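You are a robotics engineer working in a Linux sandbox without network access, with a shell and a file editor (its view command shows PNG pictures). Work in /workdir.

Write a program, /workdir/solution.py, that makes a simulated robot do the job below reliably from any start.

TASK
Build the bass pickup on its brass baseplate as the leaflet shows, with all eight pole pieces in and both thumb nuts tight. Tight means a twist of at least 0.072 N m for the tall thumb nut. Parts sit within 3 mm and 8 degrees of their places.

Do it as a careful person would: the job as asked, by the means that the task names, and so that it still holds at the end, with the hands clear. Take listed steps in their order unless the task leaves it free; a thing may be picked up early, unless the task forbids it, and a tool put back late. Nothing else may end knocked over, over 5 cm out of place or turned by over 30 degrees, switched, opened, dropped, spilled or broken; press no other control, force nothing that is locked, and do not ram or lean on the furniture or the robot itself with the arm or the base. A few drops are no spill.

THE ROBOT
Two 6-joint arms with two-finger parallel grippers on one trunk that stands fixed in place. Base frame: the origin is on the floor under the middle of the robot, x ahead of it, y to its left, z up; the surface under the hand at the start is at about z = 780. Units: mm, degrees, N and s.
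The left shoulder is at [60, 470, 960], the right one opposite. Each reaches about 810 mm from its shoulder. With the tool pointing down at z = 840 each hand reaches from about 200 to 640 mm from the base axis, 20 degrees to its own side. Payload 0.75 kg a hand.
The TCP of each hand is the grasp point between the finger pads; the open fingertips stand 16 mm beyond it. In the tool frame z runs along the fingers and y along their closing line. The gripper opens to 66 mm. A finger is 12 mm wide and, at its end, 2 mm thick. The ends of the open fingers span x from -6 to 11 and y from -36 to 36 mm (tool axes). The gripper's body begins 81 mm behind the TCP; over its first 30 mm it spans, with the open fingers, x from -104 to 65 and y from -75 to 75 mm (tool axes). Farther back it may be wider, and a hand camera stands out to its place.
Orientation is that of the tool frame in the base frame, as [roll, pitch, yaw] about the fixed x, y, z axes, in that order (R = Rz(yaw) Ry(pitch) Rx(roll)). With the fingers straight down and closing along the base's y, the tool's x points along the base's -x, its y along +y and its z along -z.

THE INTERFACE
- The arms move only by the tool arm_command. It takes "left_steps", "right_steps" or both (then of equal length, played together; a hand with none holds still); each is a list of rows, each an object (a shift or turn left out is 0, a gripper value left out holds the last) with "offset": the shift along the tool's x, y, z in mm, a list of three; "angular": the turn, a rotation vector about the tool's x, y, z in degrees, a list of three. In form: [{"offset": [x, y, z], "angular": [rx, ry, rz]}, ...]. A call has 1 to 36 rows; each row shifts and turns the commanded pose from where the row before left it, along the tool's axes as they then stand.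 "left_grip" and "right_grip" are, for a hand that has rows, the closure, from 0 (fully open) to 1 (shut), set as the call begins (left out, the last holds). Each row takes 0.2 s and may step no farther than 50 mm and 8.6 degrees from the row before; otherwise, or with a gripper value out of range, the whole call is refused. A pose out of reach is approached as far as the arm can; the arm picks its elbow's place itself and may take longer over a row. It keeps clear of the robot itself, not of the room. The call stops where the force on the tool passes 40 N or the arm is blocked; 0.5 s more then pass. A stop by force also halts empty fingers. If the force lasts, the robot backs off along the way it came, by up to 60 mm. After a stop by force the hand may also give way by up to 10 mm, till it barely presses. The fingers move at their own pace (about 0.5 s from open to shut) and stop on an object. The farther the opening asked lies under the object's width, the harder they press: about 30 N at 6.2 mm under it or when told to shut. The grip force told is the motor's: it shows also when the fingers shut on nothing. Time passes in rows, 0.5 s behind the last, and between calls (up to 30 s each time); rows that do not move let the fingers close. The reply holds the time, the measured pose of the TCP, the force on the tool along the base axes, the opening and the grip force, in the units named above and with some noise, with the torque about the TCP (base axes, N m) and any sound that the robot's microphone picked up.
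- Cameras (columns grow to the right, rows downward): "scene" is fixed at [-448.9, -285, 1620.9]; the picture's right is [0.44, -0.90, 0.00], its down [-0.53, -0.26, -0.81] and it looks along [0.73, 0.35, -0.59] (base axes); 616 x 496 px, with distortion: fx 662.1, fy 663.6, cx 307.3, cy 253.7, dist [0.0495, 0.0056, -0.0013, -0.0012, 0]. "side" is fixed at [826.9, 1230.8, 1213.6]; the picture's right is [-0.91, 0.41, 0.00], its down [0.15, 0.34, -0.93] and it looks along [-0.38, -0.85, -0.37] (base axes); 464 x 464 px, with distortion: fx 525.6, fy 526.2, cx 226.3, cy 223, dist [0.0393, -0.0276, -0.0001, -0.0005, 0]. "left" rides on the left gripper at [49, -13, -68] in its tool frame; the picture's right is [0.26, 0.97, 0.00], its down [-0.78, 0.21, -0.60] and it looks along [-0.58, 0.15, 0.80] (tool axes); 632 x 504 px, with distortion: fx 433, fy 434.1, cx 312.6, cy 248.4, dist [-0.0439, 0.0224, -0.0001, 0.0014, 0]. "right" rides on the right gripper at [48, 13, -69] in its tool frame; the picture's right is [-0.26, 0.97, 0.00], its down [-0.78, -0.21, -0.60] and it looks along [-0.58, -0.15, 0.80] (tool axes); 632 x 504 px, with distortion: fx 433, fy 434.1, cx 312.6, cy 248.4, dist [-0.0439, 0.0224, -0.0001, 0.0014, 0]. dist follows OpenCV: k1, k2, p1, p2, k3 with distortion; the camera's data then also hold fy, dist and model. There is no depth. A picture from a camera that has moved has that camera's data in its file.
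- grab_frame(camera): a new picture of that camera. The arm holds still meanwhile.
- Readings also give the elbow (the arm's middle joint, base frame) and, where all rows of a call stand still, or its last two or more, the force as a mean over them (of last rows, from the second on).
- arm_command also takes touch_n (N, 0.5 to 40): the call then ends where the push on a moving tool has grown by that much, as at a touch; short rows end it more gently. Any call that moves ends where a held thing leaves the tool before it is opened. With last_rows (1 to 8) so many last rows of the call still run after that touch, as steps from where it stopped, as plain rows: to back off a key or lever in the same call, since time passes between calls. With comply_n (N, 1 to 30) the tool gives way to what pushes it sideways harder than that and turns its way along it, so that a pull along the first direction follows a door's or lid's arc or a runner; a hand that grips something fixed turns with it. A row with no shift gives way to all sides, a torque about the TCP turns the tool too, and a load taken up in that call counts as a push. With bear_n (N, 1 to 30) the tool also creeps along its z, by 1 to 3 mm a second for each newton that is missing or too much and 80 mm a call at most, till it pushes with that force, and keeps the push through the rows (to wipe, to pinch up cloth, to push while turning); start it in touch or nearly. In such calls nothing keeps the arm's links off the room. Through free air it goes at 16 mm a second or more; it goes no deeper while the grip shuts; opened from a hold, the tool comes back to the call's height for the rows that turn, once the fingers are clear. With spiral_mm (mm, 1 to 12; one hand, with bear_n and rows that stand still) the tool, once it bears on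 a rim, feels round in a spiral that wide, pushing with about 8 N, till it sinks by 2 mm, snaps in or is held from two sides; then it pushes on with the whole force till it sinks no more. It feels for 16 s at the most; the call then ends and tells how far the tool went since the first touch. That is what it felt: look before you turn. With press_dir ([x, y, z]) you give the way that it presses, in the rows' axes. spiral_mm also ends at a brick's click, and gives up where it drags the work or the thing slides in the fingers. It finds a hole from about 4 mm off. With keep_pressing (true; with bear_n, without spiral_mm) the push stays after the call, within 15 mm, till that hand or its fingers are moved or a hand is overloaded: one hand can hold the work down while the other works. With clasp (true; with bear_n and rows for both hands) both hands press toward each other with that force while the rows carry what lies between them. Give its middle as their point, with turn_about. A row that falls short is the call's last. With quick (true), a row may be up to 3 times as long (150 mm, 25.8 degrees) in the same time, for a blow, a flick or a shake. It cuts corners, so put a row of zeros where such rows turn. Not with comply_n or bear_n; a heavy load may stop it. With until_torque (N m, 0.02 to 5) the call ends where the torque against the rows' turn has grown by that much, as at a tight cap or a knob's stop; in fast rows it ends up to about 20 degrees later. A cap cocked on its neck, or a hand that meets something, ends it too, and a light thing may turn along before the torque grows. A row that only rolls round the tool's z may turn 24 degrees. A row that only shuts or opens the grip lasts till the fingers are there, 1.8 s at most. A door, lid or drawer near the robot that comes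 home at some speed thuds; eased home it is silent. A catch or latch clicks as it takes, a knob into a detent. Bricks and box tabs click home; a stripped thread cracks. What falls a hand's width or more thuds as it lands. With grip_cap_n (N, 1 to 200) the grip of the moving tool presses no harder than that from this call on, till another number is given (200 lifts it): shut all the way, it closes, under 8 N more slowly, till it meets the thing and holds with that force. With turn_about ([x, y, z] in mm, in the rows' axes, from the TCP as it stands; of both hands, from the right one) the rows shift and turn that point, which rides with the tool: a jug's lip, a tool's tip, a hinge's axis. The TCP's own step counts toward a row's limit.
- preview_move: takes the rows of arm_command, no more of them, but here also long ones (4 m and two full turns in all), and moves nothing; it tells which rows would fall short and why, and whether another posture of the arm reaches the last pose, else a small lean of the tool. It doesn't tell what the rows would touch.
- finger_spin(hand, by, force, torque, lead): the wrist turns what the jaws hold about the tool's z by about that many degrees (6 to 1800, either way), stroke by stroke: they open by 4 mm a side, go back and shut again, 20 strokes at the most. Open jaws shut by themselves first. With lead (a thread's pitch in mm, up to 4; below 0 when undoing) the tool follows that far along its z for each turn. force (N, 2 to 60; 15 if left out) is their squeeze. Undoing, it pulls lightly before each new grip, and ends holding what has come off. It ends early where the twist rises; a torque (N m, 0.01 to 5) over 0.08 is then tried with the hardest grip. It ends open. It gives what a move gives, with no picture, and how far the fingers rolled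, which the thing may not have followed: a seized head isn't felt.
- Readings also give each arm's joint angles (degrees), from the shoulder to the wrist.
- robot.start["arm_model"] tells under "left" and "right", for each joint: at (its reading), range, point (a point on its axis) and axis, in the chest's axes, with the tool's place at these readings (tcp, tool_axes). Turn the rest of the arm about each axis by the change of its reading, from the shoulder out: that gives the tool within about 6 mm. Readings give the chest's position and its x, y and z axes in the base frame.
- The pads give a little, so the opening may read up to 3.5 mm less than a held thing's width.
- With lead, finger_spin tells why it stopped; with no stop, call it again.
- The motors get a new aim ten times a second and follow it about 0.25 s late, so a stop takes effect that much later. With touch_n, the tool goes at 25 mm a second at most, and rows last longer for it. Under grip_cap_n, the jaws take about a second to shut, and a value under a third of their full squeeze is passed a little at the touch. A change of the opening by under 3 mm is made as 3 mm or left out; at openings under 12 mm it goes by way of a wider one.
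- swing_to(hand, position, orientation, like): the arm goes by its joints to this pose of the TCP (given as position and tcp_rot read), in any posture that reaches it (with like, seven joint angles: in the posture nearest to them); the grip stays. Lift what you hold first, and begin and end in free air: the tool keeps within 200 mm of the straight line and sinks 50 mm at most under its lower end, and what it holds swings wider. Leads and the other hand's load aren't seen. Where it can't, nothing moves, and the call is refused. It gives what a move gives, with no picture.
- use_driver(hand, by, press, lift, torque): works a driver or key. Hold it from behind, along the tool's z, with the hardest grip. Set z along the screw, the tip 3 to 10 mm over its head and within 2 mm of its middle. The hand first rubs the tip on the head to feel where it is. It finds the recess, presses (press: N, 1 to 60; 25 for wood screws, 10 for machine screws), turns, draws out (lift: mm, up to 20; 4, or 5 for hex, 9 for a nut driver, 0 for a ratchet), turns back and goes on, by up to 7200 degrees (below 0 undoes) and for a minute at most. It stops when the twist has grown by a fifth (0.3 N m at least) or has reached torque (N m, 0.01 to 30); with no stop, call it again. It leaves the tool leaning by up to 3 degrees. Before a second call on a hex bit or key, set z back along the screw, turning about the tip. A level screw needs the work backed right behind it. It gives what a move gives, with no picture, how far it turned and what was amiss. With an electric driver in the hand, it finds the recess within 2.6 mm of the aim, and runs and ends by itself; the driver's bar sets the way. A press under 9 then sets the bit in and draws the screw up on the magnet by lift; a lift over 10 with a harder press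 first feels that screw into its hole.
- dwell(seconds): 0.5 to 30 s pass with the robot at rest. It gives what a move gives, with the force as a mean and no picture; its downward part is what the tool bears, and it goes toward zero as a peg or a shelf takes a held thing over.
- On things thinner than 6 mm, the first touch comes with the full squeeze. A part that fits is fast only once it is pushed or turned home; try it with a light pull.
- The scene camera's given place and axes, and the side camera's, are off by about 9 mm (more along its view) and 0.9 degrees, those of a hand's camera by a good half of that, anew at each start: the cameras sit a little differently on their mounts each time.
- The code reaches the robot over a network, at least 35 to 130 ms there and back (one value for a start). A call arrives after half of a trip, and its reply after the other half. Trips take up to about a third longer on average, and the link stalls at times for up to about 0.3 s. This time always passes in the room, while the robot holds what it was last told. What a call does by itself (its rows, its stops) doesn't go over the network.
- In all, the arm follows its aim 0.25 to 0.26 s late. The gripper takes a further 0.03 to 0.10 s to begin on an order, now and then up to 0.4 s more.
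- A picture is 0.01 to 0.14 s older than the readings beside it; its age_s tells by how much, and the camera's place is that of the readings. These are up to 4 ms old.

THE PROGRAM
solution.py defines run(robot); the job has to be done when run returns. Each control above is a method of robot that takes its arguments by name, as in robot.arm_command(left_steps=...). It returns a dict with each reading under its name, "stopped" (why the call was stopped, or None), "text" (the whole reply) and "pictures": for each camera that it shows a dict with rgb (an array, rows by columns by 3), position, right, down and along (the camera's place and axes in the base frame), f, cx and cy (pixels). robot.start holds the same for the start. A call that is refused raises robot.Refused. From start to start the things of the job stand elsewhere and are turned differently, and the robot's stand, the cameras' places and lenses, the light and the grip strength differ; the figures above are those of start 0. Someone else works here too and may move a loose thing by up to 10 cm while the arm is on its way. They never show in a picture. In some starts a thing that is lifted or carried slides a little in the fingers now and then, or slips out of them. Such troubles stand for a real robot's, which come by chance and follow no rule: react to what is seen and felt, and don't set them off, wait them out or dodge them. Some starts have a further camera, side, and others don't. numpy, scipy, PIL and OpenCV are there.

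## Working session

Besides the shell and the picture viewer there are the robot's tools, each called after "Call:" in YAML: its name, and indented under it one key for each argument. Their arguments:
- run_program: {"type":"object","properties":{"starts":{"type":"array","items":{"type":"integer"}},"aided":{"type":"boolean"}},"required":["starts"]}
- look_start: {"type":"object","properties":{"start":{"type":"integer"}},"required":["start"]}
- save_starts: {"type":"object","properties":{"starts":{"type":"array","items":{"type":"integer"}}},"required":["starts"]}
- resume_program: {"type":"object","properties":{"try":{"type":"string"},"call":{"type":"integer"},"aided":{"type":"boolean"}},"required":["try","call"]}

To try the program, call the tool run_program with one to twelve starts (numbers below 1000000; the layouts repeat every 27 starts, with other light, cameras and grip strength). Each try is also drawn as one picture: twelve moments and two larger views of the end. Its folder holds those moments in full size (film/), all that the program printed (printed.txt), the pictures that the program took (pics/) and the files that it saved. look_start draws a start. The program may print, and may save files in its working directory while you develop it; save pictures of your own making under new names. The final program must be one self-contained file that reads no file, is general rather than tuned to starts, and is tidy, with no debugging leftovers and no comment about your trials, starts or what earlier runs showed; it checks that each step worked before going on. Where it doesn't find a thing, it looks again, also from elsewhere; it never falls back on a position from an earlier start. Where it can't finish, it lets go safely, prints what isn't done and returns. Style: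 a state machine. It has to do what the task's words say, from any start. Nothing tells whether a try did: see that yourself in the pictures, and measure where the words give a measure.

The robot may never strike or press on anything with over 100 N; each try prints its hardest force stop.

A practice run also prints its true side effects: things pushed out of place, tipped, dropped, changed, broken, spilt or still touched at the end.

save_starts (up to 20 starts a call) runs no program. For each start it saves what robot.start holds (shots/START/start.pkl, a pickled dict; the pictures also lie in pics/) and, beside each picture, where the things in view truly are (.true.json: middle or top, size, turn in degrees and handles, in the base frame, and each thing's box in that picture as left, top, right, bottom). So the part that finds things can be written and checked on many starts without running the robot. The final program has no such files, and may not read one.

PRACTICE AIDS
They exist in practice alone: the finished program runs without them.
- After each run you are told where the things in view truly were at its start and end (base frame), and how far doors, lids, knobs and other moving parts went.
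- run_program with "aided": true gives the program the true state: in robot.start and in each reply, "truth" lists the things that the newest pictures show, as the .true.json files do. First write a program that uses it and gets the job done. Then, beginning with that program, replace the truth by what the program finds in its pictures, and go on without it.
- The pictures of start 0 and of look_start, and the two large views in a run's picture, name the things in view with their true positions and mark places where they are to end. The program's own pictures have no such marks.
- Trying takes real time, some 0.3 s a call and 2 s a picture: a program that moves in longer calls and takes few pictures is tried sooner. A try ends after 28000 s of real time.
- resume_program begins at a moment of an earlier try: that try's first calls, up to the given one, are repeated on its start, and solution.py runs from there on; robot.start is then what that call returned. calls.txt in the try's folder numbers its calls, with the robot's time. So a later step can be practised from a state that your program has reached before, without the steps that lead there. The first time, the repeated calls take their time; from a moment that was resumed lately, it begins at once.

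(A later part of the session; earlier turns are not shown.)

```bash
cd /workdir; cat src/5_room.py src/6_parts.py
```

```text
# ---------------------------------------------------------------- keeping clear

def box(x0, x1, y0, y1, z0, z1):
    return Hull([(x, y, z) for x in (x0, x1) for y in (y0, y1) for z in (z0, z1)])


def wedge(side, y0, y1):
    return Hull([(x, y, z) for x, z in side for y in (y0, y1)])


# The furniture round the bench: table, flight case, guitar, leaflet and its stand, valves, plug.
FURNITURE = Shape(1.0)
FURNITURE.hulls = [
    box(-180, 700, -900, 900, 700, TABLE_Z), box(127.5, 700, -149, 900, 700, 877.5), box(165, 700, -75, 900, 700, 938),
    wedge([(-142, 780), (-12, 1055), (62, 1055), (-100, 780)], 299, 800), wedge([(-100, 780), (40, 1020), (90, 780)], 360, 800),
    box(125, 180, -400, -345, 700, 872), box(136, 220, -275, -220, 700, 795)]
ZONE = (-168.0, 124.0, -304.0, 298.0)
SAFE = 12.0


def skin(corners, pitch):
    """Points over the faces of a solid with eight corners, listed like those of a box."""
    c = np.reshape(corners, (2, 2, 2, 3)).astype(float)
    ticks = [np.linspace(0, 1, 2 + int(np.linalg.norm(np.diff(c, axis=k), axis=-1).max() / pitch)) for k in range(3)]
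    points = np.einsum("ia,jb,kc,abcd->ijkd", *[np.c_[1 - t, t] for t in ticks], c)
    outer = np.ones(points.shape[:3], bool)
    outer[1:-1, 1:-1, 1:-1] = False
    return points[outer]


def balls(points, radius):
    return np.c_[points, np.full(len(points), float(radius))]


def finger_balls():
    """One finger as balls (centre and radius), closer together near its tip."""
    tip, root = FINGER[:4] + np.outer([0, 1.3, 0, 1.3], Y), FINGER[4:]
    return np.vstack([balls(skin([tip + a * (root - tip), tip + b * (root - tip)], pitch), radius)
                      for a, b, pitch, radius in ((0, 0.1, 2.2, 0.3), (0.14, 0.3, 3.5, 0.5), (0.4, 1, 10, 3))] +
                     [balls(skin(KNUCKLE, 20), 4)])


FINGER_BALLS = finger_balls()
BODY_BALLS = np.vstack([balls(skin(box(*extent).corners, pitch), radius) for extent, pitch, radius in (
    ((-23, 23, -75, 75, -120, -81), 14, 3), ((-104, -40, -23, 23, -140, -97), 14, 3),
    ((23, 64, -24, 24, -90, -59), 14, 3), ((-24, 24, -32, 32, -200, -120), 24, 6))])


def hand_balls(gap):
    finger = FINGER_BALLS + [0, gap / 2, 0, 0]
    return np.vstack([finger, finger * [1, -1, 1, 1], BODY_BALLS])


HAND_CORNERS = hand_balls(10)[ConvexHull(hand_balls(10)[:, :3]).vertices, :3]


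def moved(T, cloud):
    return np.concatenate([carry(T, cloud[:, :3]), np.broadcast_to(cloud[:, 3:], T.shape[:-2] + (len(cloud), 1))], -1).reshape(-1, 4)


class Room:
    """The solids that a hand has to keep clear of."""

    def __init__(self, hulls):
        self.hulls = hulls
        self.low, self.high = np.array([h.low for h in hulls]), np.array([h.high for h in hulls])

    def clearance(self, cloud, enough=SAFE):
        """The smallest distance between the balls and the solids, up to enough."""
        low, high = cloud[:, :3] - cloud[:, 3:], cloud[:, :3] + cloud[:, 3:]
        for k in np.flatnonzero(((self.low < high.max(0) + enough) & (self.high > low.min(0) - enough)).all(1)):
            near = cloud[low[:, 2] < self.high[k, 2] + enough]
            near = near[(np.abs(near[:, :2] - (self.low[k, :2] + self.high[k, :2]) / 2) - near[:, 3:]
                         < (self.high[k, :2] - self.low[k, :2]) / 2 + enough).all(1)]
            if len(near):
                enough = min(enough, (self.hulls[k].distance(near[:, :3]) - near[:, 3]).min())
        return enough

    def arm_clearance(self, arm, q, cloud, enough=SAFE):
        """The same for a forearm and for balls that ride on its tool, at one or more postures."""
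        elbow, wrist, _ = links(np.atleast_2d(q) + arm.errors[:6])
        forearm = carry(arm.base(), np.linspace(elbow, wrist, 8).reshape(-1, 3))
        return self.clearance(np.vstack([moved(arm.tool(q), cloud), balls(forearm, 48)]), enough)

    def route(self, arm, goal, cloud, rng):
        """Joint angles from where the arm is to the goal, raised and bent as far as it takes to keep clear."""
        ends = np.array([arm.q, goal])
        needed = min(self.arm_clearance(arm, ends, cloud, 2 * SAFE) - 3, 2 * SAFE - 3)
        detours = [np.outer([rise, rise], -np.eye(6)[1]) for rise in (0, 2, 4, 7, 11, 16, 22, 30)]
        detours += [rng.normal(-np.eye(6)[1], [0.6, 0.6, 1, 1, 1, 0], (2, 6)) * size for size in np.linspace(4, 25, 120)]
        for detour in detours:
            corners = [arm.q, *np.clip(ends + detour, np.minimum(LOWEST, ends), np.maximum(HIGHEST, ends)), goal]
            legs = [np.linspace(a, b, 2 + int(np.abs(b - a).max() / 3))[1:] for a, b in zip(corners, corners[1:])]
            if all(self.arm_clearance(arm, legs[k], cloud, needed) >= needed for k in (0, 2, 1)):
                return np.vstack([arm.q, *legs])
        raise Setback(f"the {arm.hand} arm has no free way")


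def grid(region, pitch):
    x0, x1, y0, y1 = region
    x, y = np.meshgrid(*[np.linspace(a, b, 1 + int(round((b - a) / pitch))) for a, b in ((x0, x1), (y0, y1))])
    return np.c_[x.ravel(), y.ravel()]


def around(point, reach):
    """The part of the work zone near a point."""
    return (max(ZONE[0], point[0] - reach), min(ZONE[1], point[0] + reach),
            max(ZONE[2], point[1] - reach), min(ZONE[3], point[1] + reach))


def viewpoints(arms, room, region, distance, rng):
    """A few postures of the arms from which each spot of the region is seen twice.

    An arm that is not calibrated yet also gets postures that tell its errors apart.
    """
    size = max(region[1] - region[0], region[3] - region[2])
    spots = at_height(grid(region, np.clip(size / 8, 2, 20)), 800)
    cloud, options = hand_balls(FULL_GAP), []
    for arm in arms:
        n = 3000
        R = turn(Z, rng.uniform(-180, 180, n)) @ DOWN @ turn(X, rng.uniform(-15, 15, n)) @ turn(Y, rng.uniform(-5, 35, n))
        aim = arm.mount[:3, 3] + np.outer(distance * rng.uniform(0.8, 1.15, n), arm.mount[:3, :3] @ unit(Z - 0.15 * Y))
        postures = arm.joints(pose(R, spots[rng.integers(len(spots), size=n)] - (R @ aim[..., None])[..., 0]))
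        for q in postures[within_limits(postures, 6)][:160]:
            if room.arm_clearance(arm, q, cloud, 25) >= 25:
                view = arm.foresee(q)
                sharp = np.clip(2.6 - 1.4 * np.linalg.norm(spots - view.eye, axis=1) / distance, 0, 1)
                steep = np.clip((58 - angle(view.eye - spots, Z)) / 15, 0, 1)
                J = slopes(lambda errors: arm.cameras(q, errors), arm.errors) / np.repeat([1.0, 0.2], 3)[:, None]
                options.append((arm, q, view.sees(spots, [(FURNITURE, np.eye(4))], 3) * sharp * steep, J.T @ J))
    needs, known, chosen = np.full(len(spots), 2.0), {arm: np.linalg.inv(arm.covariance) for arm in arms}, []

    def gain(option):
        arm, _, seen, information = option
        learned = np.linalg.slogdet(known[arm] + information)[1] - np.linalg.slogdet(known[arm])[1]
        return (np.minimum(needs, seen) * needs).mean() + 0.02 * max(learned - 4, 0)

    while options and len(chosen) < 16:
        best = max(range(len(options)), key=lambda k: gain(options[k]))
        if gain(options[best]) < 0.012:
            break
        arm, q, seen, information = options.pop(best)
        needs, known[arm] = np.maximum(needs - seen, 0), known[arm] + information
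        chosen.append((arm, q))
    return chosen


# ---------------------------------------------------------------- parts and where they lie

UPRIGHT, ON_SIDE, ON_HEAD = np.eye(3), turn(X, 90), turn(X, 180)


def hold(rotation, point, width, cost, fits=False):
    """A way to hold a part: the tool's pose in the part's frame, with the fingertips at a point."""
    return pose(rotation @ DOWN, point - rotation @ DOWN @ PINCH), width, cost, fits


class Holds:
    """A table of holds. Those that fit are firm and exact enough to put the part in its seat."""

    def __init__(self, holds):
        self.poses, self.widths, self.costs, self.fits = map(np.array, zip(*holds))


def flat_holds(width, lowest, offsets, cost=0.0, leans=(0, 8, 16, 24, 32)):
    """Holds across two flat faces, the fingers reaching down to a height, upright or leaning along the faces."""
    return [hold(turn(Y, lean), np.array([offset, 0, lowest + TIP_WIDTH / 2 * abs(np.sin(np.radians(lean)))]), width,
                 cost + (lean / 30) ** 2 + abs(offset) / 25, True)
            for lean in sorted({*leans, *np.negative(leans)}) for offset in offsets]


def skew_holds(width, height, offsets, rest=UPRIGHT):
    """Holds across a flat part with the hand tipped sideways, so that one finger catches only its upper edge."""
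    middle, holds = Z * height / 2, []
    width, height = np.abs(rest @ [0, width, height])[1:]
    for tip in range(-32, 33, 8):
        sin, cos, depth = np.sin(np.radians(abs(tip))), np.cos(np.radians(tip)), 3.5 + 2 * (tip == 0)
        low = max(height - (width * sin + depth) / cos, 0) - height / 2
        near, far = width / 2 * cos + height / 2 * sin, -width / 2 * cos + low * sin
        point = turn(X, tip) @ [0, np.sign(tip) * (near + far) / 2, height / 2 * cos - width / 2 * sin - depth]
        holds += [hold(rest.T @ turn(X, tip) @ turn(Y, lean), middle + rest.T @ (point + offset * X), near - far,
                       (tip / 16) ** 2 + (lean / 30) ** 2 + abs(offset) / 25 + 3 * (rest is ON_SIDE))
                  for lean in range(-48, 49, 12) for offset in offsets]
    return holds


def hole_holds():
    """Holds along a coil: one finger on its end, a corner of the other in the pole hole just past its middle."""
    holds = []
    for lean in (-40, -32, 32, 40):
        R = turn(Z, 90) @ turn(Y, lean)
        holds += [hold(R, np.array([x, 0, COIL_H - 3.3]) - np.sign(lean) * TIP_WIDTH / 2 * R[:, 0], 50.5, 8) for x in (-20.75, 20.75)]
    return holds


def round_holds(radius, grips, steepest):
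    """Holds across a turned part at (angle to its axis, height, depth past the axis)."""
    return [hold(turn(Y, sign * lean), np.array([-sign * (past - min(TIP_WIDTH / 2 * abs(np.cos(np.radians(lean))), max(past, 0))), 0, z]),
                 2 * radius, 0.6 * min(lean / 50, 1) + 0.4 * max(3 - past, 0), lean <= steepest)
            for lean, z, past in grips for sign in ((1, -1) if lean % 180 else (1,))]


def end_holds(height, pasts, asides, spins=(0,)):
    """Holds of a turned part by its two ends."""
    return [hold(turn(Z, spin) @ ON_SIDE @ turn(Z, flip), turn(Z, spin) @ [aside, past, height / 2], height,
                 1.5 + 0.4 * (3 - past) + 0.2 * abs(aside)) for flip in (0, 180) for past in pasts for aside in asides for spin in spins]


def corner_holds(radius, low, high):
    """Holds of a turned part from rim to rim, askew to its axis."""
    rotations = [(turn(X, skew) @ turn(Y, lean), np.radians(abs(skew))) for skew in (-60, -45, -25, 25, 45, 60) for lean in range(0, 360, 15)]
    return [hold(R, Z * (low + high) / 2 - 1.5 * R[:, 2], 2 * radius * np.cos(skew) + (high - low) * np.sin(skew), 5) for R, skew in rotations]


class Kind:
    """A sort of part. Its frame has its origin in the middle of its underside when it is fitted.

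    rests are the ways it can lie, each with the span of turns about the vertical that differ.
    Makeshift holds serve only to bring it out of a tight spot. It first meets the work at entry
    above its seat, may be let go at up to drop above it, and is surely guided from below guided.
    """

    def __init__(self, name, shape, pitch, rests, holds, makeshifts, seats, entry, drop, guided, span=0.0):
        self.name, self.shape, self.pitch, self.rests = name, shape, pitch, rests
        self.holds, self.makeshifts = Holds(holds), Holds(makeshifts)
        self.seats, self.entry, self.drop, self.guided = [pose(turn(Z, 90), seat) for seat in seats], entry, drop, guided
        self.keys = np.outer([-span, span], X)
        self.middle = Z * shape.corners[:, 2].max() / 2
        self.radius = np.linalg.norm(shape.corners - self.middle, axis=1).max()
        self.round = len(shape.patches) > 0
        self.balls = balls(np.unique(shape.table[:, :3] // 3, axis=0) * 3 + 1.5, 1.5)
        spins = turn(Z, np.arange(0, 360, 10 if self.round else 180))
        spins = np.vstack([spins, ON_HEAD @ spins]) if rests[-1][1] == 180 and self.round else spins
        self.symmetries = pose(spins, self.middle - spins @ self.middle)

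    def centre(self, T):
        return carry(T, self.middle[None])[..., 0, :]

    def nearest(self, T, other):
        """Of the poses that look the same as T, the one most like another."""
        poses = T @ self.symmetries
        T = poses[np.linalg.norm(difference(poses, other)[:, 3:], axis=1).argmin()]
        return pose(aligning(other[:3, 2], T[:3, 2]) @ other[:3, :3], T[:3, 3]) if self.round else T

    def resting(self, rest, states):
        """Poses for states (x, y, turn, height of the ground), tilted where they overhang the board's edge."""
        corners = (self.shape.corners - self.middle) @ rest.T
        height = -corners[:, 2].min()
        foot = corners[corners[:, 2] < 0.3 - height]
        foot = foot[np.unique((foot[:, :2] @ circle(1, n=12).T).argmax(0))]
        R, centres = turn(Z, states[:, 2]), states[:, [0, 1, 3]] + height * Z
        beyond = np.maximum(states[:, [0, 0, 1, 1]] * [-1, 1, -1, 1] - np.multiply(BOARD, [-1, 1, -1, 1]), 0)
        out, over = np.array([-X, X, -Y, Y])[beyond.argmax(1)], beyond.max(1)
        extent = (np.einsum("ni,nij->nj", out, R) @ foot.T).max(1)
        leaning = np.flatnonzero((states[:, 3] == TABLE_Z) & (extent > np.maximum(over, 8)))
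        tilts = np.arcsin(np.minimum((BOARD_Z - TABLE_Z) / (over + extent)[leaning], 0.7))
        tilt = Rotation.from_rotvec(np.cross(Z, out[leaning]) * tilts[:, None]).as_matrix()
        R[leaning] = tilt @ R[leaning]
        centres[leaning, 2] = BOARD_Z - over[leaning] * np.tan(tilts) + height / np.cos(tilts)
        return pose(R @ rest, centres - R @ rest @ self.middle)


MAGNET = Kind(
    "magnet", magnet_shape(), 4, [(UPRIGHT, 180), (ON_SIDE, 180)], flat_holds(12, 2.8, (0, -12, 12)),
    skew_holds(12, MAGNET_H, (0, -25, 25)) + skew_holds(12, MAGNET_H, (0, -25, 25), ON_SIDE),
    [(x, 0, PLATE_Z) for x in ROWS], entry=14, drop=1.5, guided=1.7, span=20)
COIL = Kind(
    "coil", coil_shape(), 5, [(UPRIGHT, 180), (ON_SIDE, 180)], flat_holds(22, 6, (0, -15, 15)) + flat_holds(22, 9.5, (0, -15, 15), 0.3),
    skew_holds(22, COIL_H, (0, -18, 18, -33, 33)) + skew_holds(22, COIL_H, (0, -25, 25), ON_SIDE) + hole_holds(),
    [(x, 0, PLATE_Z + MAGNET_H) for x in ROWS], entry=7, drop=4.5, guided=5.5, span=PIN_Y)
POLE = Kind(
    "pole piece", pole_shape(), 3, [(UPRIGHT, 0), (ON_SIDE, 180)],
    round_holds(POLE_R, [(0, 12, 3.5), (10, 12.5, 3.5)] + [(lean, 13, 3.5) for lean in (20, 30, 40, 45, 50, 55)] +
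                [(65, 11, 3.5), (78, 10, 3.5), (90, 10, 3.5), (90, 10, 1.5)], 55) + end_holds(POLE_H, [3], [0]),
    round_holds(POLE_R, [(lean, z, 1.5) for lean in range(0, 91, 10) for z in (10, 13, 16)], -1) +
    end_holds(POLE_H, (2, 0, -1.5), (0, -3, 3, -5, 5), (0, 5)) + corner_holds(POLE_R, 0, POLE_H),
    [(x, y, PLATE_Z + MAGNET_H) for x in ROWS for y in HOLES], entry=13, drop=6, guided=9)
COVER = Kind(
    "cover", cover_shape(), 6, [(UPRIGHT, 180)], flat_holds(52, 10, (0, -15, 15)), skew_holds(52, COVER_H, (0, -20, 20, -38, 38)),
    [(0, 0, PLATE_Z)], entry=14, drop=0, guided=2.5, span=STUD_Y)
NUT = Kind(
    "thumb nut", nut_shape(), 4, [(UPRIGHT, 0), (ON_HEAD, 0), (ON_SIDE, 360)],
    round_holds(NUT_R, [(0, 15, 5), (12, 15, 5)] + [(lean, 14, 5) for lean in (25, 38, 44, 50, 56, 72, 90, 108, 124, 130, 136, 142, 160, 180)], 56) +
    end_holds(NUT_H, [3], [0]),
    round_holds(NUT_R, [(lean, z, 1.5) for lean in range(0, 181, 15) for z in (9, 13, 17)], -1) +
    end_holds(NUT_H, (2, 0, -1.5), (0, -3, 3), (0, 5)) + corner_holds(NUT_R, COLLAR_H, NUT_H),
    [(0, y, PLATE_Z + EAR_H + THREAD) for y in (-STUD_Y, STUD_Y)], entry=5.7, drop=1.5, guided=2.8)
ORDER = (MAGNET, COIL, POLE, COVER, NUT)
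GROUNDS = [(BOARD, BOARD_Z), (BLOCK, 799), ((-115, -40, 161, 209), 798), (FRAME, PLATE_Z + 1)]


class Part:
    """A part, its pose on the bench and, once it is fitted, its seat."""

    def __init__(self, kind, T):
        self.kind, self.T, self.seat, self.tight = kind, T, None, False

    @property
    def centre(self):
        return self.kind.centre(self.T)

    def distance(self, point):
        return min(hull.distance(carry(inverse(self.T), point[None])[0]) for hull in self.kind.shape.hulls)

    def hulls(self):
        """Its solids on the bench, a little larger while it is loose."""
        return [Hull(carry(self.T, hull.corners), 1.5 * (self.seat is None)) for hull in self.kind.shape.hulls]


def occluders(parts):
    return [(FURNITURE, np.eye(4))] + [(part.kind.shape, part.T) for part in parts]


def level(T):
    """Whether one of the axes of a pose is vertical."""
    return np.abs(T[2, :3]).max() > np.cos(np.radians(2.5))


def fit_part(views, kind, T, parts, reaches, shifts=None, turns=None):
    """Fits a part. Unless told otherwise it is free to slide and turn, and to rise and tilt only if it is not level."""
    centre = kind.centre(T)
    if shifts is None:
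        shifts, turns = ([3, 3, 0.1], [0.05, 0.05, 2]) if level(T) else ([3, 3, 0.3], [0.7, 0.7, 2])
    views = [view for view in views if view.within(view.project(centre), -kind.radius * view.focal[0] / view.depth(centre))]
    near = [part for part in parts if np.linalg.norm(part.centre - centre) < part.kind.radius + kind.radius + 40]
    return fit_pose(views, kind.shape, T, spread(np.eye(4), shifts, turns), reaches, occluders(near) + [(BENCH, np.eye(4))], pivot=centre)


def is_hollow(view, T):
    """Whether a picture shows a dark hole where the bright top of a pole piece should be."""
    top, rim = (carry(T, at_height(circle(r), z)) for r, z in ((2.5, POLE_H), (7.5, COIL_H)))
    if not view.sees(np.vstack([top, rim])).all():
        return False
    top, rim = (np.median(view.image[tuple(view.project(points).astype(int).T[::-1])].min(1)) for points in (top, rim))
    return top < 0.55 * rim


def fit_seated(views, part, parts):
    """The pose of a part that should be in its seat, or close above it; None if it is not to be seen there."""
    kind = part.kind
    tight = ([0.3, 0.3, 0.3], [0.6, 0.6, 0.1]) if kind.round else ([1.5, 1.5, 0.3], [0.3, 0.3, 1])
    loose = ([0.3, 0.3, 1], [0.6, 0.6, 0.1]) if kind.round else ([3, 3, 3], [6, 6, 3])
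    best = first = max((fit_part(views, kind, shift(x) @ part.T, parts, (5, 3, 2), *tight) for x in (0, -0.7, 0.7)), key=lambda f: f.merit)
    if first.share < (0.5 if kind.round else 0.78):
        raised = [fit_part(views, kind, shift(z=height) @ part.T, parts, (4, 3, 2) if kind.round else (20, 14, 8, 5, 3, 2), *loose)
                  for height in np.linspace(0, kind.entry, 4)]
        best = max([first] + raised, key=lambda fit: fit.merit + 0.08 * fit.seen * (fit is first))
    note("seated", part, best, first)  #dev
    hollow = kind is POLE and any(is_hollow(view, best.T) for view in views)
    return best.T if best.share > 0.45 and best.met > 15 and not hollow else None


class Clues:
    """The edges of a picture that neither the bench nor a known part explains, without the lens's distortion."""

    def __init__(self, view, parts):
        self.view = copy.copy(view)
        self.K = np.array([[view.focal[0], 0, view.centre[0]], [0, view.focal[1], view.centre[1]], Z])
        self.view.image, self.view.lens = cv2.undistort(view.image, self.K, view.lens), np.zeros(5)
        view, self.edges = self.view, self.view.thin_edges()
        self.blind = view.silhouette(view.fingers, view.T @ inverse(view.mount), 3)
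        self.blind[:3] = self.blind[-3:] = self.blind[:, :3] = self.blind[:, -3:] = True
        work = [part for part in parts if part.seat is not None and not part.kind.round]
        for shape, T in [(BENCH, np.eye(4))] + [(part.kind.shape, part.T) for part in work]:
            self.erase(view.trace(shape, T, occluders([part for part in work if part.T is not T]), exact=False))
        self.distances = np.array([np.minimum(8 * cv2.distanceTransform(
            ((self.edges < 0) | ((self.edges - b + 1) % BINS > 2)).astype(np.uint8), cv2.DIST_L2, 3), 254) for b in range(BINS)], np.uint8)
        grey = cv2.morphologyEx(np.exp(-((warm(view.image) - 0.025) / 0.06) ** 2), cv2.MORPH_OPEN, np.ones((3, 3)))
        self.gleam = cv2.morphologyEx(grey, cv2.MORPH_TOPHAT, np.ones((int(26 * view.focal[0] / (view.eye[2] - 810)) | 1,) * 2))
        self.explain([part for part in parts if part not in work])

    def erase(self, trace):
        lengths = 0.6 * trace.lengths * self.view.focal[0] / self.view.depth(trace.points)
        along = trace.normals[:, ::-1] * [-1, 1] * lengths[:, None]
        strokes = np.round(np.stack([trace.pixels - along, trace.pixels + along], 1)).astype(np.int32)
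        for b in range(BINS):
            mask = cv2.polylines(np.zeros(self.edges.shape, np.uint8), list(strokes[(trace.bins() - b + 1) % BINS < 3]), False, 1, 3)
            self.edges[(mask > 0) & (self.edges == b)] = -1

    def explain(self, parts):
        for part in parts:
            self.blind |= self.view.silhouette(part.kind.shape.hulls, part.T, 3)
        self.edges[self.blind], self.distances[:, self.blind] = -1, 255

    def shine(self, patches, poses):
        """For each pose, how much grey there is where steel would mirror the room, and how much there could be."""
        points, normals = carry(poses, patches[:, :3]), patches[:, 3:6] @ np.swapaxes(poses[:, :3, :3], 1, 2)
        sight = unit(self.view.eye - points)
        facing = np.einsum("nsi,nsi->ns", sight, normals)
        skyward = np.clip(5 * (2 * facing * normals[..., 2] - sight[..., 2]), -0.4, 1)
        u, v = np.moveaxis(np.clip(self.view.project(points) + 0.5, 0, np.array(self.edges.shape[::-1]) - 1).astype(int), -1, 0)
        weights = skyward * np.maximum(facing, 0) * patches[:, 6] * ~self.blind[v, u]
        return np.array([(weights * self.gleam[v, u]).sum(1), np.maximum(weights, 0).sum(1)])

    def busy(self, points, radius):
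        """How much edge there is round each point, in radii; nan where the point is not seen."""
        sums, pixels = cv2.integral((self.edges >= 0).astype(np.uint8)), self.view.project(points)
        size = radius * self.view.focal[0] / np.maximum(self.view.depth(points), 30)
        (u0, v0), (u1, v1) = (np.clip(pixels + s * size[:, None], 0, self.edges.shape[::-1]).astype(int).T for s in (-1, 1))
        u, v = np.clip(pixels, 0, np.array(self.edges.shape[::-1]) - 1).astype(int).T
        seen = self.view.within(pixels, -size[:, None] / 2) & (~self.blind[v, u] | (radius > 20))
        return np.where(seen, (sums[v1, u1] - sums[v0, u1] - sums[v1, u0] + sums[v0, u0]) / size, np.nan)

    def support(self, rows, poses, tolerance):
        """For each pose, the samples that lie on an edge less a share of all that should."""
        eyes = np.einsum("ni,nij->nj", self.view.eye - poses[:, :3, 3], poses[:, :3, :3])
        M, rows = (self.K @ inverse(self.view.T)[:3] @ poses).astype(np.float32), rows.T.astype(np.float32)
        first, second = (eyes[:, None].astype(np.float32) @ rows[k:k + 3] > (rows[:3] * rows[k:k + 3]).sum(0) for k in (6, 9))
        shown = ((first != second) | (first & (rows[16] == 0)))[:, 0]
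        (x, y, z), (dx, dy, dz) = np.swapaxes(M[..., :3] @ rows[:3] + M[..., 3:], 0, 1), np.swapaxes(M[..., :3] @ rows[3:6], 0, 1)
        z, (height, width) = np.maximum(z, 30), self.edges.shape
        u, v = x / z, y / z
        bins = (np.arctan2(dx - u * dz, v * dz - dy) * np.float32(BINS / np.pi) + (BINS + 0.5)).astype(np.int32) % BINS
        u, v = np.clip(u + 0.5, 0, width - 1).astype(np.int32), np.clip(v + 0.5, 0, height - 1).astype(np.int32)
        distance = self.distances.take((bins * height + v) * width + u)
        hits = np.maximum(0.6 - (distance / (8 + np.float32(8 * tolerance * self.K[0, 0]) / z)) ** 2, -0.4)
        return (hits * (shown & (distance < 255))) @ rows[15]


def best_apart(states, scores, cell, each, count):
    """The best states, with no more than a few from each cell of the bench."""
    order = np.argsort(-scores)[:40 * count]
    taken, kept = {}, []
    for k, key in zip(order, map(tuple, states[order, :2] // cell)):
        taken[key] = taken.get(key, 0) + 1
        if taken[key] <= each and scores[k] > 0:
            kept.append(k)
    return kept[:count]


def guesses(clues, kind, region, parts, count):
    """The resting poses in a region that the unexplained edges support most, best first."""
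    table, patches = map(np.random.default_rng(0).permutation, (kind.shape.table[kind.shape.table[:, 17] > 0], kind.shape.patches))

    def scores(rest, states, samples, tolerance):
        total = np.zeros(len(states))
        for batch in np.array_split(np.arange(len(states)), 1 + len(states) * samples // 60000):
            poses = kind.resting(rest, states[batch])
            for clue in clues:
                near = clue.view.within(clue.view.project(poses[:, :3, 3]), -kind.radius)
                if near.any():
                    total[batch[near]] += clue.support(table[:samples], poses[near], tolerance) * max(len(table) / samples, 1)
                if near.any() and kind.round:
                    total[batch[near]] += [1, -0.4] @ clue.shine(patches[:samples], poses[near]) * max(len(patches) / samples, 1)
        return total

    plane = grid(region, kind.pitch)
    tops = [max(part.hulls(), key=lambda hull: hull.high[2]) for part in parts if part.seat is not None and not part.kind.round]
    grounds = GROUNDS + [(np.c_[top.low, top.high].ravel(), top.high[2]) for top in tops]
    spots = np.vstack([at_height(plane[~inside(BOARD, plane, -2)], TABLE_Z)] + [at_height(plane[inside(b, plane)], z) for b, z in grounds])
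    busy = np.array([clue.busy(spots + kind.middle, kind.radius) for clue in clues])
    spots = spots[np.nansum(busy, 0) > 1.6 * np.isfinite(busy).sum(0)]
    found, turn_pitch = [], min(np.degrees(1.5 * kind.pitch / kind.radius), 20)
    for rest, span in kind.rests:
        turns = np.arange(0, max(span, 1), turn_pitch)
        states = np.insert(np.repeat(spots, len(turns), 0), 2, np.tile(turns, len(spots)), 1)
        moves = np.unique((np.indices((3, 3, 3, 1)).reshape(4, -1).T - 1) * [kind.pitch, kind.pitch, turn_pitch * bool(span), 0], axis=0)
        note("states", kind.name, len(spots), len(states))  #dev
        if len(states) > 8000:
            states = states[np.argsort(-scores(rest, states, 50 if kind.round else 20, kind.pitch))[:8000]]
        states = states[best_apart(states, scores(rest, states, 130, 0.8 * kind.pitch), kind.radius, 6, 40 + 20 * count)]
        if len(states):
            for fraction in (0.5, 0.25):
                tried = states[:, None] + fraction * moves
                values = scores(rest, tried.reshape(-1, 4), 200, 0.8 * fraction * kind.pitch).reshape(len(states), -1)
                states, values = tried[np.arange(len(states)), values.argmax(1)], values.max(1)
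            found += zip(values, kind.resting(rest, states))
    chosen = []
    for value, T in sorted(found, key=lambda f: -f[0]):
        rivals = [other for other in chosen if np.linalg.norm(kind.centre(T) - kind.centre(other)) < 12]
        if value > 0 and len(rivals) < 3 and all(angle(other[:3, 2], T[:3, 2]) > 30 for other in rivals):
            chosen.append(T)
    return chosen[:6 + 3 * count]


def find_parts(views, wanted, region, parts, hints=()):
    """New parts in a region; wanted tells how many of each kind at the most, hints are parts as they were last known."""
    clues, close, found = [Clues(view, parts) for view in views], len(views) == 1, []
    for kind in (COVER, COIL, MAGNET, NUT, POLE):
        if not wanted.get(kind):
            continue
        rated, new = [], []
        known = [shift(*step) @ hint.T for hint in hints if hint.kind is kind for step in (0 * X, 2 * X, -2 * X, 2 * Y, -2 * Y)]
        for k, T in enumerate(known + guesses(clues, kind, region, parts, wanted[kind])):
            fit = fit_part(views, kind, T, parts + found, (6, 4, 2) if close or not kind.round else (3, 2, 2))
            grey, steel = sum(clue.shine(kind.shape.patches, fit.T[None])[:, 0] for clue in clues)
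            allowance = 0.1 * (k < len(known))
            if kind.round:
                sure = fit.share > 0.4 and steel > 20 and grey > 0.45 * steel or close and fit.share > 0.55 - allowance and fit.met > 25
            else:
                sure = fit.share > 0.68 - allowance and fit.seen > 60
            note("candidate", kind.name, kind.centre(fit.T), fit.T[:3, 2], fit.seen, fit.share, grey / (steel + 1e-6), steel)  #dev
            if sure and inside(region, kind.centre(fit.T), 6):
                shine = (grey - 0.4 * steel) * min((len(views) - 1) / 3, 1)
                rated.append((fit.merit + shine + 0.6 * allowance * fit.seen, Part(kind, fit.T)))
                rated[-1][1].fit = fit  #dev
        for _, part in sorted(rated, key=lambda r: -r[0]):
            if len(new) < wanted[kind] and all(other.distance(part.centre) > 3 for other in parts + found + new):
                new.append(part)
        for clue in clues:
            clue.explain(new)
        found += new
    return found
```

```bash
cd /workdir; cat src/7_plan.py; cat dev/dbg.py; cat build.sh dev/x7.py dev/f.sh
```

```text
# ---------------------------------------------------------------- planning

HOVER, STEP_COST, SWITCH_COST = 45.0, 4.0, 0.8
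PINCH_Z, AXLE, NUT_OPEN, NUT_HELD = 815.5, np.array([0.5, 0, PINCH[2]]), 22.0, 13.0
WAY_OUT = np.array([shift(z=-back) for back in (0, 5, 11, 20, 32, HOVER)])


def strain(arm, tools):
    """How awkward it is for an arm to work at each of these poses; inf where it cannot."""
    q = arm.joints(np.array([tools, tools @ WAY_OUT[-1], shift(z=HOVER) @ tools]))
    cost = (np.maximum(50 - q[..., 2], 0) / 12) ** 2 + (np.maximum(30 - q[..., 4], 0) / 12) ** 2 + (q[..., 3] / 80) ** 2 + (q[..., 5] / 190) ** 4
    return np.where(within_limits(q, 2).all(0), cost.mean(0) + (angle(tools[:, :3, 2], -Z) / 60) ** 2, np.inf)


class Grip:
    """A pose of the tool at a part, the opening it comes or goes with, and how far the part has to drop."""

    def __init__(self, tool, width, opening, drop, cost):
        self.tool, self.width, self.opening, self.drop, self.cost = tool, width, opening, drop, cost


def clear_grip(room, arm, tool, width, drops, least):
    """The lowest and widest grip at which the hand keeps clear, or None."""
    def clear(drop, margin):
        q = arm.joints(shift(z=drop) @ tool @ WAY_OUT)
        cloud = hand_balls(min(width + 2 * margin, FULL_GAP))
        return np.isfinite(q).all() and all(room.arm_clearance(arm, some, cloud, least) >= least for some in (q[:1], q[1:]))

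    if not clear(drops[-1], 2.4):
        return None
    drop = next(drop for drop in drops if clear(drop, 2.4))
    margin, cost = next(((use, cost) for test, use, cost in ((8, 6, 0), (5, 3.5, 0.4)) if clear(drop, test)), (2, 1))
    body = room.arm_clearance(arm, arm.joints(shift(z=drop) @ tool), BODY_BALLS, 8)
    return Grip(tool, width, min(width + 2 * margin, FULL_GAP), drop, cost + 0.2 * drop + (8 - body) / 4)


class Site:
    """A pose at which a part is taken or put, and what each hold of each arm costs there.

    The costs are lower bounds until a hold has been checked against the room.
    """

    def __init__(self, kind, holds, T, room, arms, part=None, seat=None, drop=0.0, least=0.2, cost=0.0):
        self.holds, self.T, self.room, self.arms, self.part, self.seat, self.least = holds, T, room, arms, part, seat, least
        self.drops = np.linspace(0, drop, 1 + int(drop / 0.7))
        self.tools = T @ kind.symmetries @ holds.poses[:, None]
        lowest = (self.tools[..., 2, :3] @ HAND_CORNERS.T).min(-1) + self.tools[..., 2, 3]
        possible = (lowest > carry(T, kind.shape.corners)[:, 2].min() - 12) & (holds.fits | (seat is None))[:, None]
        self.strains = np.full((len(arms), *possible.shape), np.inf)
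        for strains, arm in zip(self.strains, arms):
            strains[possible] = strain(arm, self.tools[possible])
        self.strains += cost
        self.costs, self.grips = self.strains.min(2), {}

    def check(self, a, h):
        strains, best, cost = self.strains[a, h], None, np.inf
        for s in np.argsort(strains):
            if strains[s] + 0.3 >= cost:
                break
            grip = clear_grip(self.room, self.arms[a], self.tools[h, s], self.holds.widths[h], self.drops, self.least)
            if grip and strains[s] + grip.cost < cost:
                best, cost = grip, strains[s] + grip.cost
        self.grips[a, h], self.costs[a, h] = best, cost


def cheapest(sites):
    """The site, arm and hold that cost least, or None."""
    while sites:
        site = min(sites, key=lambda s: (s.costs + s.holds.costs).min())
        step = np.unravel_index((site.costs + site.holds.costs).argmin(), site.costs.shape)
        if np.isinf(site.costs[step]):
            break
        if step in site.grips:
            return site, *step
        site.check(*step)
    return None


def staging_poses(kind, room, rests, count, rng):
    """Free places on the board where a part can be put down to be taken anew."""
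    poses = []
    spots = grid((BOARD[0] + 20, BOARD[1] - 20, BOARD[2] + 20, BOARD[3] - 20), 5)
    for x, y in rng.permutation(spots):
        T = kind.resting(rests[len(poses) % len(rests)], np.array([[x, y, rng.uniform(0, 360), BOARD_Z]]))[0]
        footprint = carry(T, kind.balls[:, :3])[:, :2]
        if inside(BOARD, footprint, -8 if kind.round else 6).all() and not any(inside(g, footprint, 10).any() for g, _ in GROUNDS[1:]) \
                and room.clearance(balls(at_height(footprint, BOARD_Z + 12), 0), 11.9) >= 11.9:
            poses.append(T)
        if len(poses) == count:
            break
    return poses


class Transfer:
    """One arm takes a part with a hold and, if that is planned, puts it at a target pose."""

    def __init__(self, start, a, h, end=None, cost=np.inf):
        self.part, self.arm, self.take, self.put = start.part, start.arms[a], start.grips[a, h], None
        self.target, self.seat, self.cost, self.makeshift = end and end.T, end and end.seat, cost, end is None


def first_transfer(sources, stages, goals, active):
    """The first step of the cheapest chain of transfers from a source by way of stages to a goal, or None."""
    sites, ends = sources + stages + goals, len(sources) + len(stages)
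    extra = sources[0].holds.costs + STEP_COST + SWITCH_COST * np.array([[arm is not active] for arm in sources[0].arms])
    costs = np.array([(site.costs + extra / 2).ravel() for site in sites])
    edges = (costs[:, None] + costs).min(2)
    for _ in range(3000):
        to_go = np.r_[np.full(ends, np.inf), np.zeros(len(goals))]
        for _ in range(3):
            to_go[len(sources):ends] = (edges[len(sources):ends] + to_go).min(1, initial=np.inf)
        totals = (edges[:len(sources)] + to_go).min(1)
        if np.isinf(totals.min()):
            return None
        chain, steps = [totals.argmin()], []
        while chain[-1] < ends:
            chain.append((edges[chain[-1]] + to_go).argmin())
            steps.append(np.unravel_index((costs[chain[-2]] + costs[chain[-1]]).argmin(), extra.shape))
        unchecked = [(k, step) for i, step in enumerate(steps) for k in chain[i:i + 2] if step not in sites[k].grips]
        if not unchecked:
            note("plan", len(steps), round(totals.min(), 1))  #dev
            return Transfer(sites[chain[0]], *steps[0], sites[chain[1]], totals.min())
        k, step = min(unchecked, key=lambda u: len(sources) <= u[0] < ends)
        sites[k].check(*step)
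        costs[k] = (sites[k].costs + extra / 2).ravel()
        edges[k] = edges[:, k] = (costs[k] + costs).min(1)
    return None


def free_seats(kind, parts):
    """The seats that may be filled next. The near coil goes first, so that the far one can slant in beside it."""
    free = [k for k in range(len(kind.seats)) if not any(part.kind is kind and part.seat == k for part in parts)]
    return free[:1] if kind is COIL else free


def plan_take(kind, parts, room_without, arms, active, rng, whim=0.0):
    """The next transfer that brings a loose part of this kind nearer to a free seat, or None. A whim varies the choice."""
    def sources(holds):
        return [Site(kind, holds, part.T, room_without(part), arms, part, cost=whim * rng.random((len(arms), len(holds.costs), 1)))
                for part in parts if part.kind is kind and part.seat is None]

    room, starts = room_without(None), sources(kind.holds)
    goals = [Site(kind, kind.holds, kind.seats[k], room, arms, seat=k, drop=kind.drop) for k in free_seats(kind, parts)]
    transfer = first_transfer(starts, [], goals, active)
    if (transfer is None or transfer.cost > 3 * STEP_COST) and cheapest(starts):
        rests = [UPRIGHT, ON_SIDE, ON_SIDE, ON_SIDE] if kind.round else [UPRIGHT]
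        stages = [Site(kind, kind.holds, T, room, arms) for T in staging_poses(kind, room, rests, 100, rng)]
        transfer = first_transfer(starts, stages, goals, active)
    if transfer is None:
        makeshift = cheapest(sources(kind.makeshifts))
        transfer = makeshift and Transfer(*makeshift)
    return transfer


def plan_put(transfer, held, width, parts, room, rng):
    """Settles how a part is put down, now that it is known how it sits in the fingers. Tells whether it can be."""
    kind, holds = transfer.part.kind, Holds([(inverse(held), width, 0, True)])

    def site(T, seat=None, drop=2.0, cost=0.0):
        return Site(kind, holds, T, room, [transfer.arm], seat=seat, drop=drop, least=-0.6, cost=cost)

    if transfer.seat is not None:
        best = cheapest([site(kind.seats[k], k, kind.drop, 2.0 * (k != transfer.seat)) for k in free_seats(kind, parts)])
    else:
        best = transfer.target is not None and cheapest([site(transfer.target)])
    if not best:
        rolls = (0, 90, 90) if kind.round else (0,) if kind is COVER else (0, -25, 25, -48, 48)
        places = staging_poses(kind, room, turn(X, rolls), 100, rng)
        best = cheapest([site(T, drop=5.0, cost=4 * (1 - np.abs(T[2, :3]).max()) + np.hypot(T[0, 3] + 40, T[1, 3] / 3) / 30) for T in places])
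    if best:
        transfer.target, transfer.seat, transfer.put = best[0].T, best[0].seat, best[0].grips[best[1:]]
    return bool(best)


def plan_strokes(seat, room, arms, active):
    """An arm, its pose in the middle of a stroke round a nut, and the stroke's span; None if no arm can get at it."""
    point, options = np.r_[seat[:2, 3], PINCH_Z], []
    rolls = turn(Z, np.arange(-60, 61, 6))
    for arm in arms:
        across = unit(np.cross(point - arm.base()[:3, 3], Z))
        for lean in range(0, 19, 3):
            R = turn(across, lean) @ turn(Z, -90 * np.sign(point[1])) @ DOWN @ rolls
            tools = pose(R, point - R @ AXLE)
            q, costs = arm.joints(tools), strain(arm, tools)
            free = [np.isfinite(cost) and room.arm_clearance(arm, at, hand_balls(NUT_OPEN), 1) >= 1 for at, cost in zip(q, costs)]
            for a, b in np.flatnonzero(np.diff(np.r_[0, free, 0])).reshape(-1, 2):
                if b - a > 5:
                    cost = costs[a:b].mean() + (lean / 6) ** 2 + 60 / (b - a) + SWITCH_COST * (arm is not active)
                    options.append((cost, arm, line(tools[a], tools[b - 1], 3)[1], 6.0 * (b - 1 - a)))
    return min(options, key=lambda option: option[0])[1:] if options else None

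# ---- dev overlay
import pickle, time, traceback, base64, zlib, io
np.set_printoptions(suppress=True, linewidth=220, precision=2)
LOG, TEXT, CALLS, T0, NOW = [], [], [0], time.time(), [0.0]
STARTS = {(384.5, 402.7, 1034.2): 0, (378.2, 174.0, 998.7): 1, (350.3, 408.3, 1103.3): 2, (335.7, 108.7, 998.5): 3, (364.7, 328.1, 1092.6): 4, (324.1, 264.6, 1128.6): 5, (322.2, 144.9, 1061.2): 6, (353.6, 363.4, 1064.6): 7, (273.5, 93.0, 1068.0): 8, (340.4, 92.3, 998.2): 9, (369.9, 193.3, 1027.2): 10, (369.8, 192.9, 998.6): 11, (325.0, 262.9, 1124.5): 12, (322.1, 145.0, 1037.5): 13, (345.3, 360.6, 1105.2): 14, (332.9, 346.5, 1104.3): 15, (260.5, 126.4, 1096.5): 16, (333.5, 115.8, 1024.0): 17, (316.3, 371.0, 1071.1): 18, (328.1, 131.0, 1047.3): 19, (308.6, 324.4, 1125.9): 20, (325.8, 135.7, 998.8): 21, (270.8, 101.2, 1075.1): 22, (332.8, 118.7, 1038.8): 23, (276.9, 84.1, 1080.5): 24, (395.6, 290.2, 1080.4): 25, (340.4, 241.7, 1067.8): 26, (367.2, 464.7, 1025.6): 27, (262.8, 120.3, 1071.3): 28, (360.5, 420.3, 1045.3): 29, (343.3, 79.2, 997.9): 30, (334.5, 250.0, 1079.1): 31, (413.6, 329.3, 1035.9): 32, (322.1, 144.5, 998.6): 33, (384.5, 372.3, 1073.9): 34, (339.6, 94.4, 997.6): 35, (326.0, 135.6, 998.8): 36, (322.0, 145.2, 998.8): 37, (324.7, 138.5, 998.5): 38, (414.2, 355.7, 1077.4): 39}
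def which(robot): return min(STARTS.items(), key=lambda kv: np.linalg.norm(np.array(kv[0]) - robot.start["left_position"]))[1]
class Counted:
    def __init__(self, robot): self._r, self.start, self.Refused = robot, robot.start, robot.Refused
    def __getattr__(self, name):
        def call(**kw):
            r = getattr(self._r, name)(**kw); CALLS[0] += 1; NOW[0] = r.get("time_s", NOW[0])
            if r.get("truth") and name == "grab_frame": LOG.append(("truth", CALLS[0], r["truth"]))
            if name not in ("arm_command", "grab_frame", "swing_to") or r.get("stopped") or "sound" in r.get("text", "") or set(kw) & {"bear_n", "until_torque", "touch_n"}:
                say(name, {k: v for k, v in kw.items() if "steps" not in k}, "->", " | ".join(l for l in r["text"].splitlines() if not l.startswith(("left_", "right_", "chest", "time_s", "truth")))[:500])
            return r
        return call
def say(*a):
    TEXT.append(f"[{CALLS[0]}] {NOW[0]:.0f}s " + " ".join(map(str, a)))
def slim(view):
    return dict(call=view.call, hand=view.arm.hand, T=view.T, mount=view.mount, q=view.q, gap=view.gap, focal=view.focal, centre=view.centre, lens=view.lens)
def force(arm):
    r, h = arm.reply, arm.hand
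    return f"F{np.array(r[h + '_wrist_force'])} gap {arm.gap} g {r[h + '_grip_force']}"
def truths(job, name, near=None):
    t = next((t[2] for t in LOG[::-1] if t[0] == "truth"), [])
    c = [(np.array(x["centre"]) - job.origin, x["yaw"], x["tilt"]) for x in t if name in x["name"]]
    return min(c, key=lambda c: np.linalg.norm(c[0] - near), default=None) if near is not None else c
def note(what, *a):
    if what == "view":
        v = a[0]; v.call, v.gap = CALLS[0], v.arm.gap
        LOG.append(("view", CALLS[0], slim(v)))
        say(f"view {v.arm.hand} ok={a[1]} share={getattr(v,'share',-1):.2f} trim={difference(v.arm.cameras(v.q, v.arm.errors), v.T)}")
    elif what == "state":
        job, state = a; name, t = state.__name__, job.transfer; JOB[:] = [job]
        say("==", name, *((t.part.kind.name, t.part.centre, t.arm.hand, "seat", t.seat, "makeshift" * t.makeshift, "lean %.0f" % angle(t.take.tool[:3, 2], -Z), "open %.1f/%.1f" % (t.take.width, t.take.opening), "cpu %.0f" % time.process_time()) if name == "approach" else ()))
        if name == "approach": LOG.append(("parts", CALLS[0], [(p.kind.name, p.T, p.seat) for p in job.parts], t.take.tool))
        HOOK(job, name)
    elif what == "sent":
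        arm = a[0]; LOG.append(("sent", CALLS[0], arm.hand, arm.aim, arm.q, arm.tool(), arm.gap, arm.reply[arm.hand + "_wrist_force"]))
    elif what == "move":
        arm, q, ways, pace = a; say(f"  move pace {pace} miss {difference(arm.tool(), arm.tool(q))}")
    elif what == "home":
        arm, T, way, points, lead, off = a; say("home", arm.misses(T, points).mean(0), difference(arm.tool(), T)[3:], "lead", lead - way, "off %.2f" % off)
    elif what == "keep":
        LOG.append((a[0], CALLS[0]) + a[1:])
    elif what == "stock":
        job = a[0]; say("stock", {k.name: n for k, n in job.missing().items() if n}); LOG.append(("stock", CALLS[0], [(p.kind.name, p.T, p.seat) for p in job.parts]))
    elif what == "held":
        name, before, fit, hand, arm = a; LOG.append(("held", CALLS[0], name, before, inverse(hand) @ fit.T))
        say("held", name, difference(shift(*PINCH), inverse(hand) @ fit.T @ inverse(before) @ shift(*PINCH)), f"{fit.share:.2f}/{fit.seen}", force(arm))
    elif what == "seen":
        part, found = a; LOG.append(("seen", CALLS[0], part.kind.name, part.T, found[0].T if found else part.T))
        say("seen", part.kind.name, part.centre, *((found[0].centre - part.centre, "%.0f deg" % np.linalg.norm(difference(part.T, part.kind.nearest(found[0].T, part.T))[3:]), f"{found[0].fit.share:.2f}/{found[0].fit.seen}") if found else ("NONE",)))
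    elif what == "seated":
        part, best, first = a; LOG.append(("seen", CALLS[0], part.kind.name, part.T, best.T))
        say("seated", part.kind.name, part.seat, difference(part.T, best.T), f"{best.share:.2f}/{best.seen} first {first.share:.2f}", "truth", truths(JOB[0], part.kind.name.split()[-1], part.centre))
    elif what == "put":
        t = a[0]; say("put seat", t.seat, t.target[:3, 3], "up", t.target[2, :3], "lean %.0f open %.1f drop %.1f" % (angle(t.put.tool[:3, 2], -Z), t.put.opening, t.put.drop))
    elif what == "stroke":
        job, miss = a; arm, middle, span = job.strokes
        say("stroke %.0f" % job.rolled(), carry(middle, AXLE[None])[0] - carry(arm.tool(), AXLE[None])[0], miss[:5], force(arm), "M", arm.reply[arm.hand + "_wrist_torque"])
    elif what == "snug":
        job = a[0]; say("snug", a[1], "%.1f" % job.rolled(), force(job.arm), "M", job.arm.reply[job.arm.hand + "_wrist_torque"]); HOOK(job, "snug")
    elif what == "nut":
        job, fit = a; LOG.append(("seen", CALLS[0], NUT.name, job.nut.T, fit.T)); say("nut", fit.T[:3, 3], f"{fit.share:.2f}/{fit.seen}", "truth", truths(job, "nut", job.nut.centre))
    elif what == "miss":
        say(a[0], a[1], force(a[2]))
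    elif what in ("candidate", "states"):
        pass
    else:
        say(what, *a)
JOB = []
def HOOK(job, name): pass
_print = print
def print(*a):
    say("PRINT", *a); _print(f"[{CALLS[0]}]", *a)
def run(robot):
    try:
        experiment(Counted(robot))
    except Exception:
        _print(traceback.format_exc()[-900:]); say(traceback.format_exc())
    pickle.dump(LOG, open("log.pkl", "wb")); open("log.txt", "w").write("\n".join(TEXT) + "\n")
    _print("calls", CALLS[0], "t %.0f" % NOW[0], "cpu %.0f" % time.process_time(), "wall %.0f" % (time.time() - T0))
#!/bin/bash
# build.sh final | build.sh dev/experiment.py
cd /workdir
if [ "$1" = final ]; then cat src/*.py | grep -v '#dev$' > solution.py; else cat src/*.py dev/dbg.py "$@" > solution.py; fi
python -m py_compile solution.py && wc -l solution.py
def experiment(robot):
    global HOOK, ORDER, free_seats
    s = which(robot); job = Job(robot)
    if s in (0, 7, 9, 10, 22):
        real = free_seats
        free_seats = lambda kind, parts: real(kind, parts) if kind in (COVER, NUT) else []
    def HOOK(job, name):
        if name == "snug" and sum(p.tight for p in job.parts) == 1 and s in (0, 7, 9, 10, 22):
            arm = job.arm
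            for gap in (NUT_HELD, 0):
                arm.roll(-max(job.rolled() - 5, 5), 12, NUT_OPEN); arm.grip(gap); job.measure_nut(job.nut)
                for k in range(14):
                    arm.play([np.eye(6)[5] * 3, STILL, STILL])
                    say("ramp", gap, k, "%.2f" % job.rolled(), "cmd-q %.2f" % (backward(arm.aim)[5] - arm.q[5]), force(arm), "M", arm.reply[arm.hand + "_wrist_torque"])
                job.measure_nut(job.nut)
    job.run()
#!/bin/bash
grep -v " view \| move pace\|== \(choose\|take\|carry\|release\|inspect\|insert\)\|plan 1\|-> \(left\|right\) joints allow[^|]*$" $1 | sed 's/left joints allow[^|]*|//; s/right joints allow[^|]*|//; s/array//g; s/  */ /g; s/the commanded pose is now the measured one//; s/, .\(left\|right\)_grip.: [0-9.]*//; s/arm_command//' | cut -c1-${2:-200}
```

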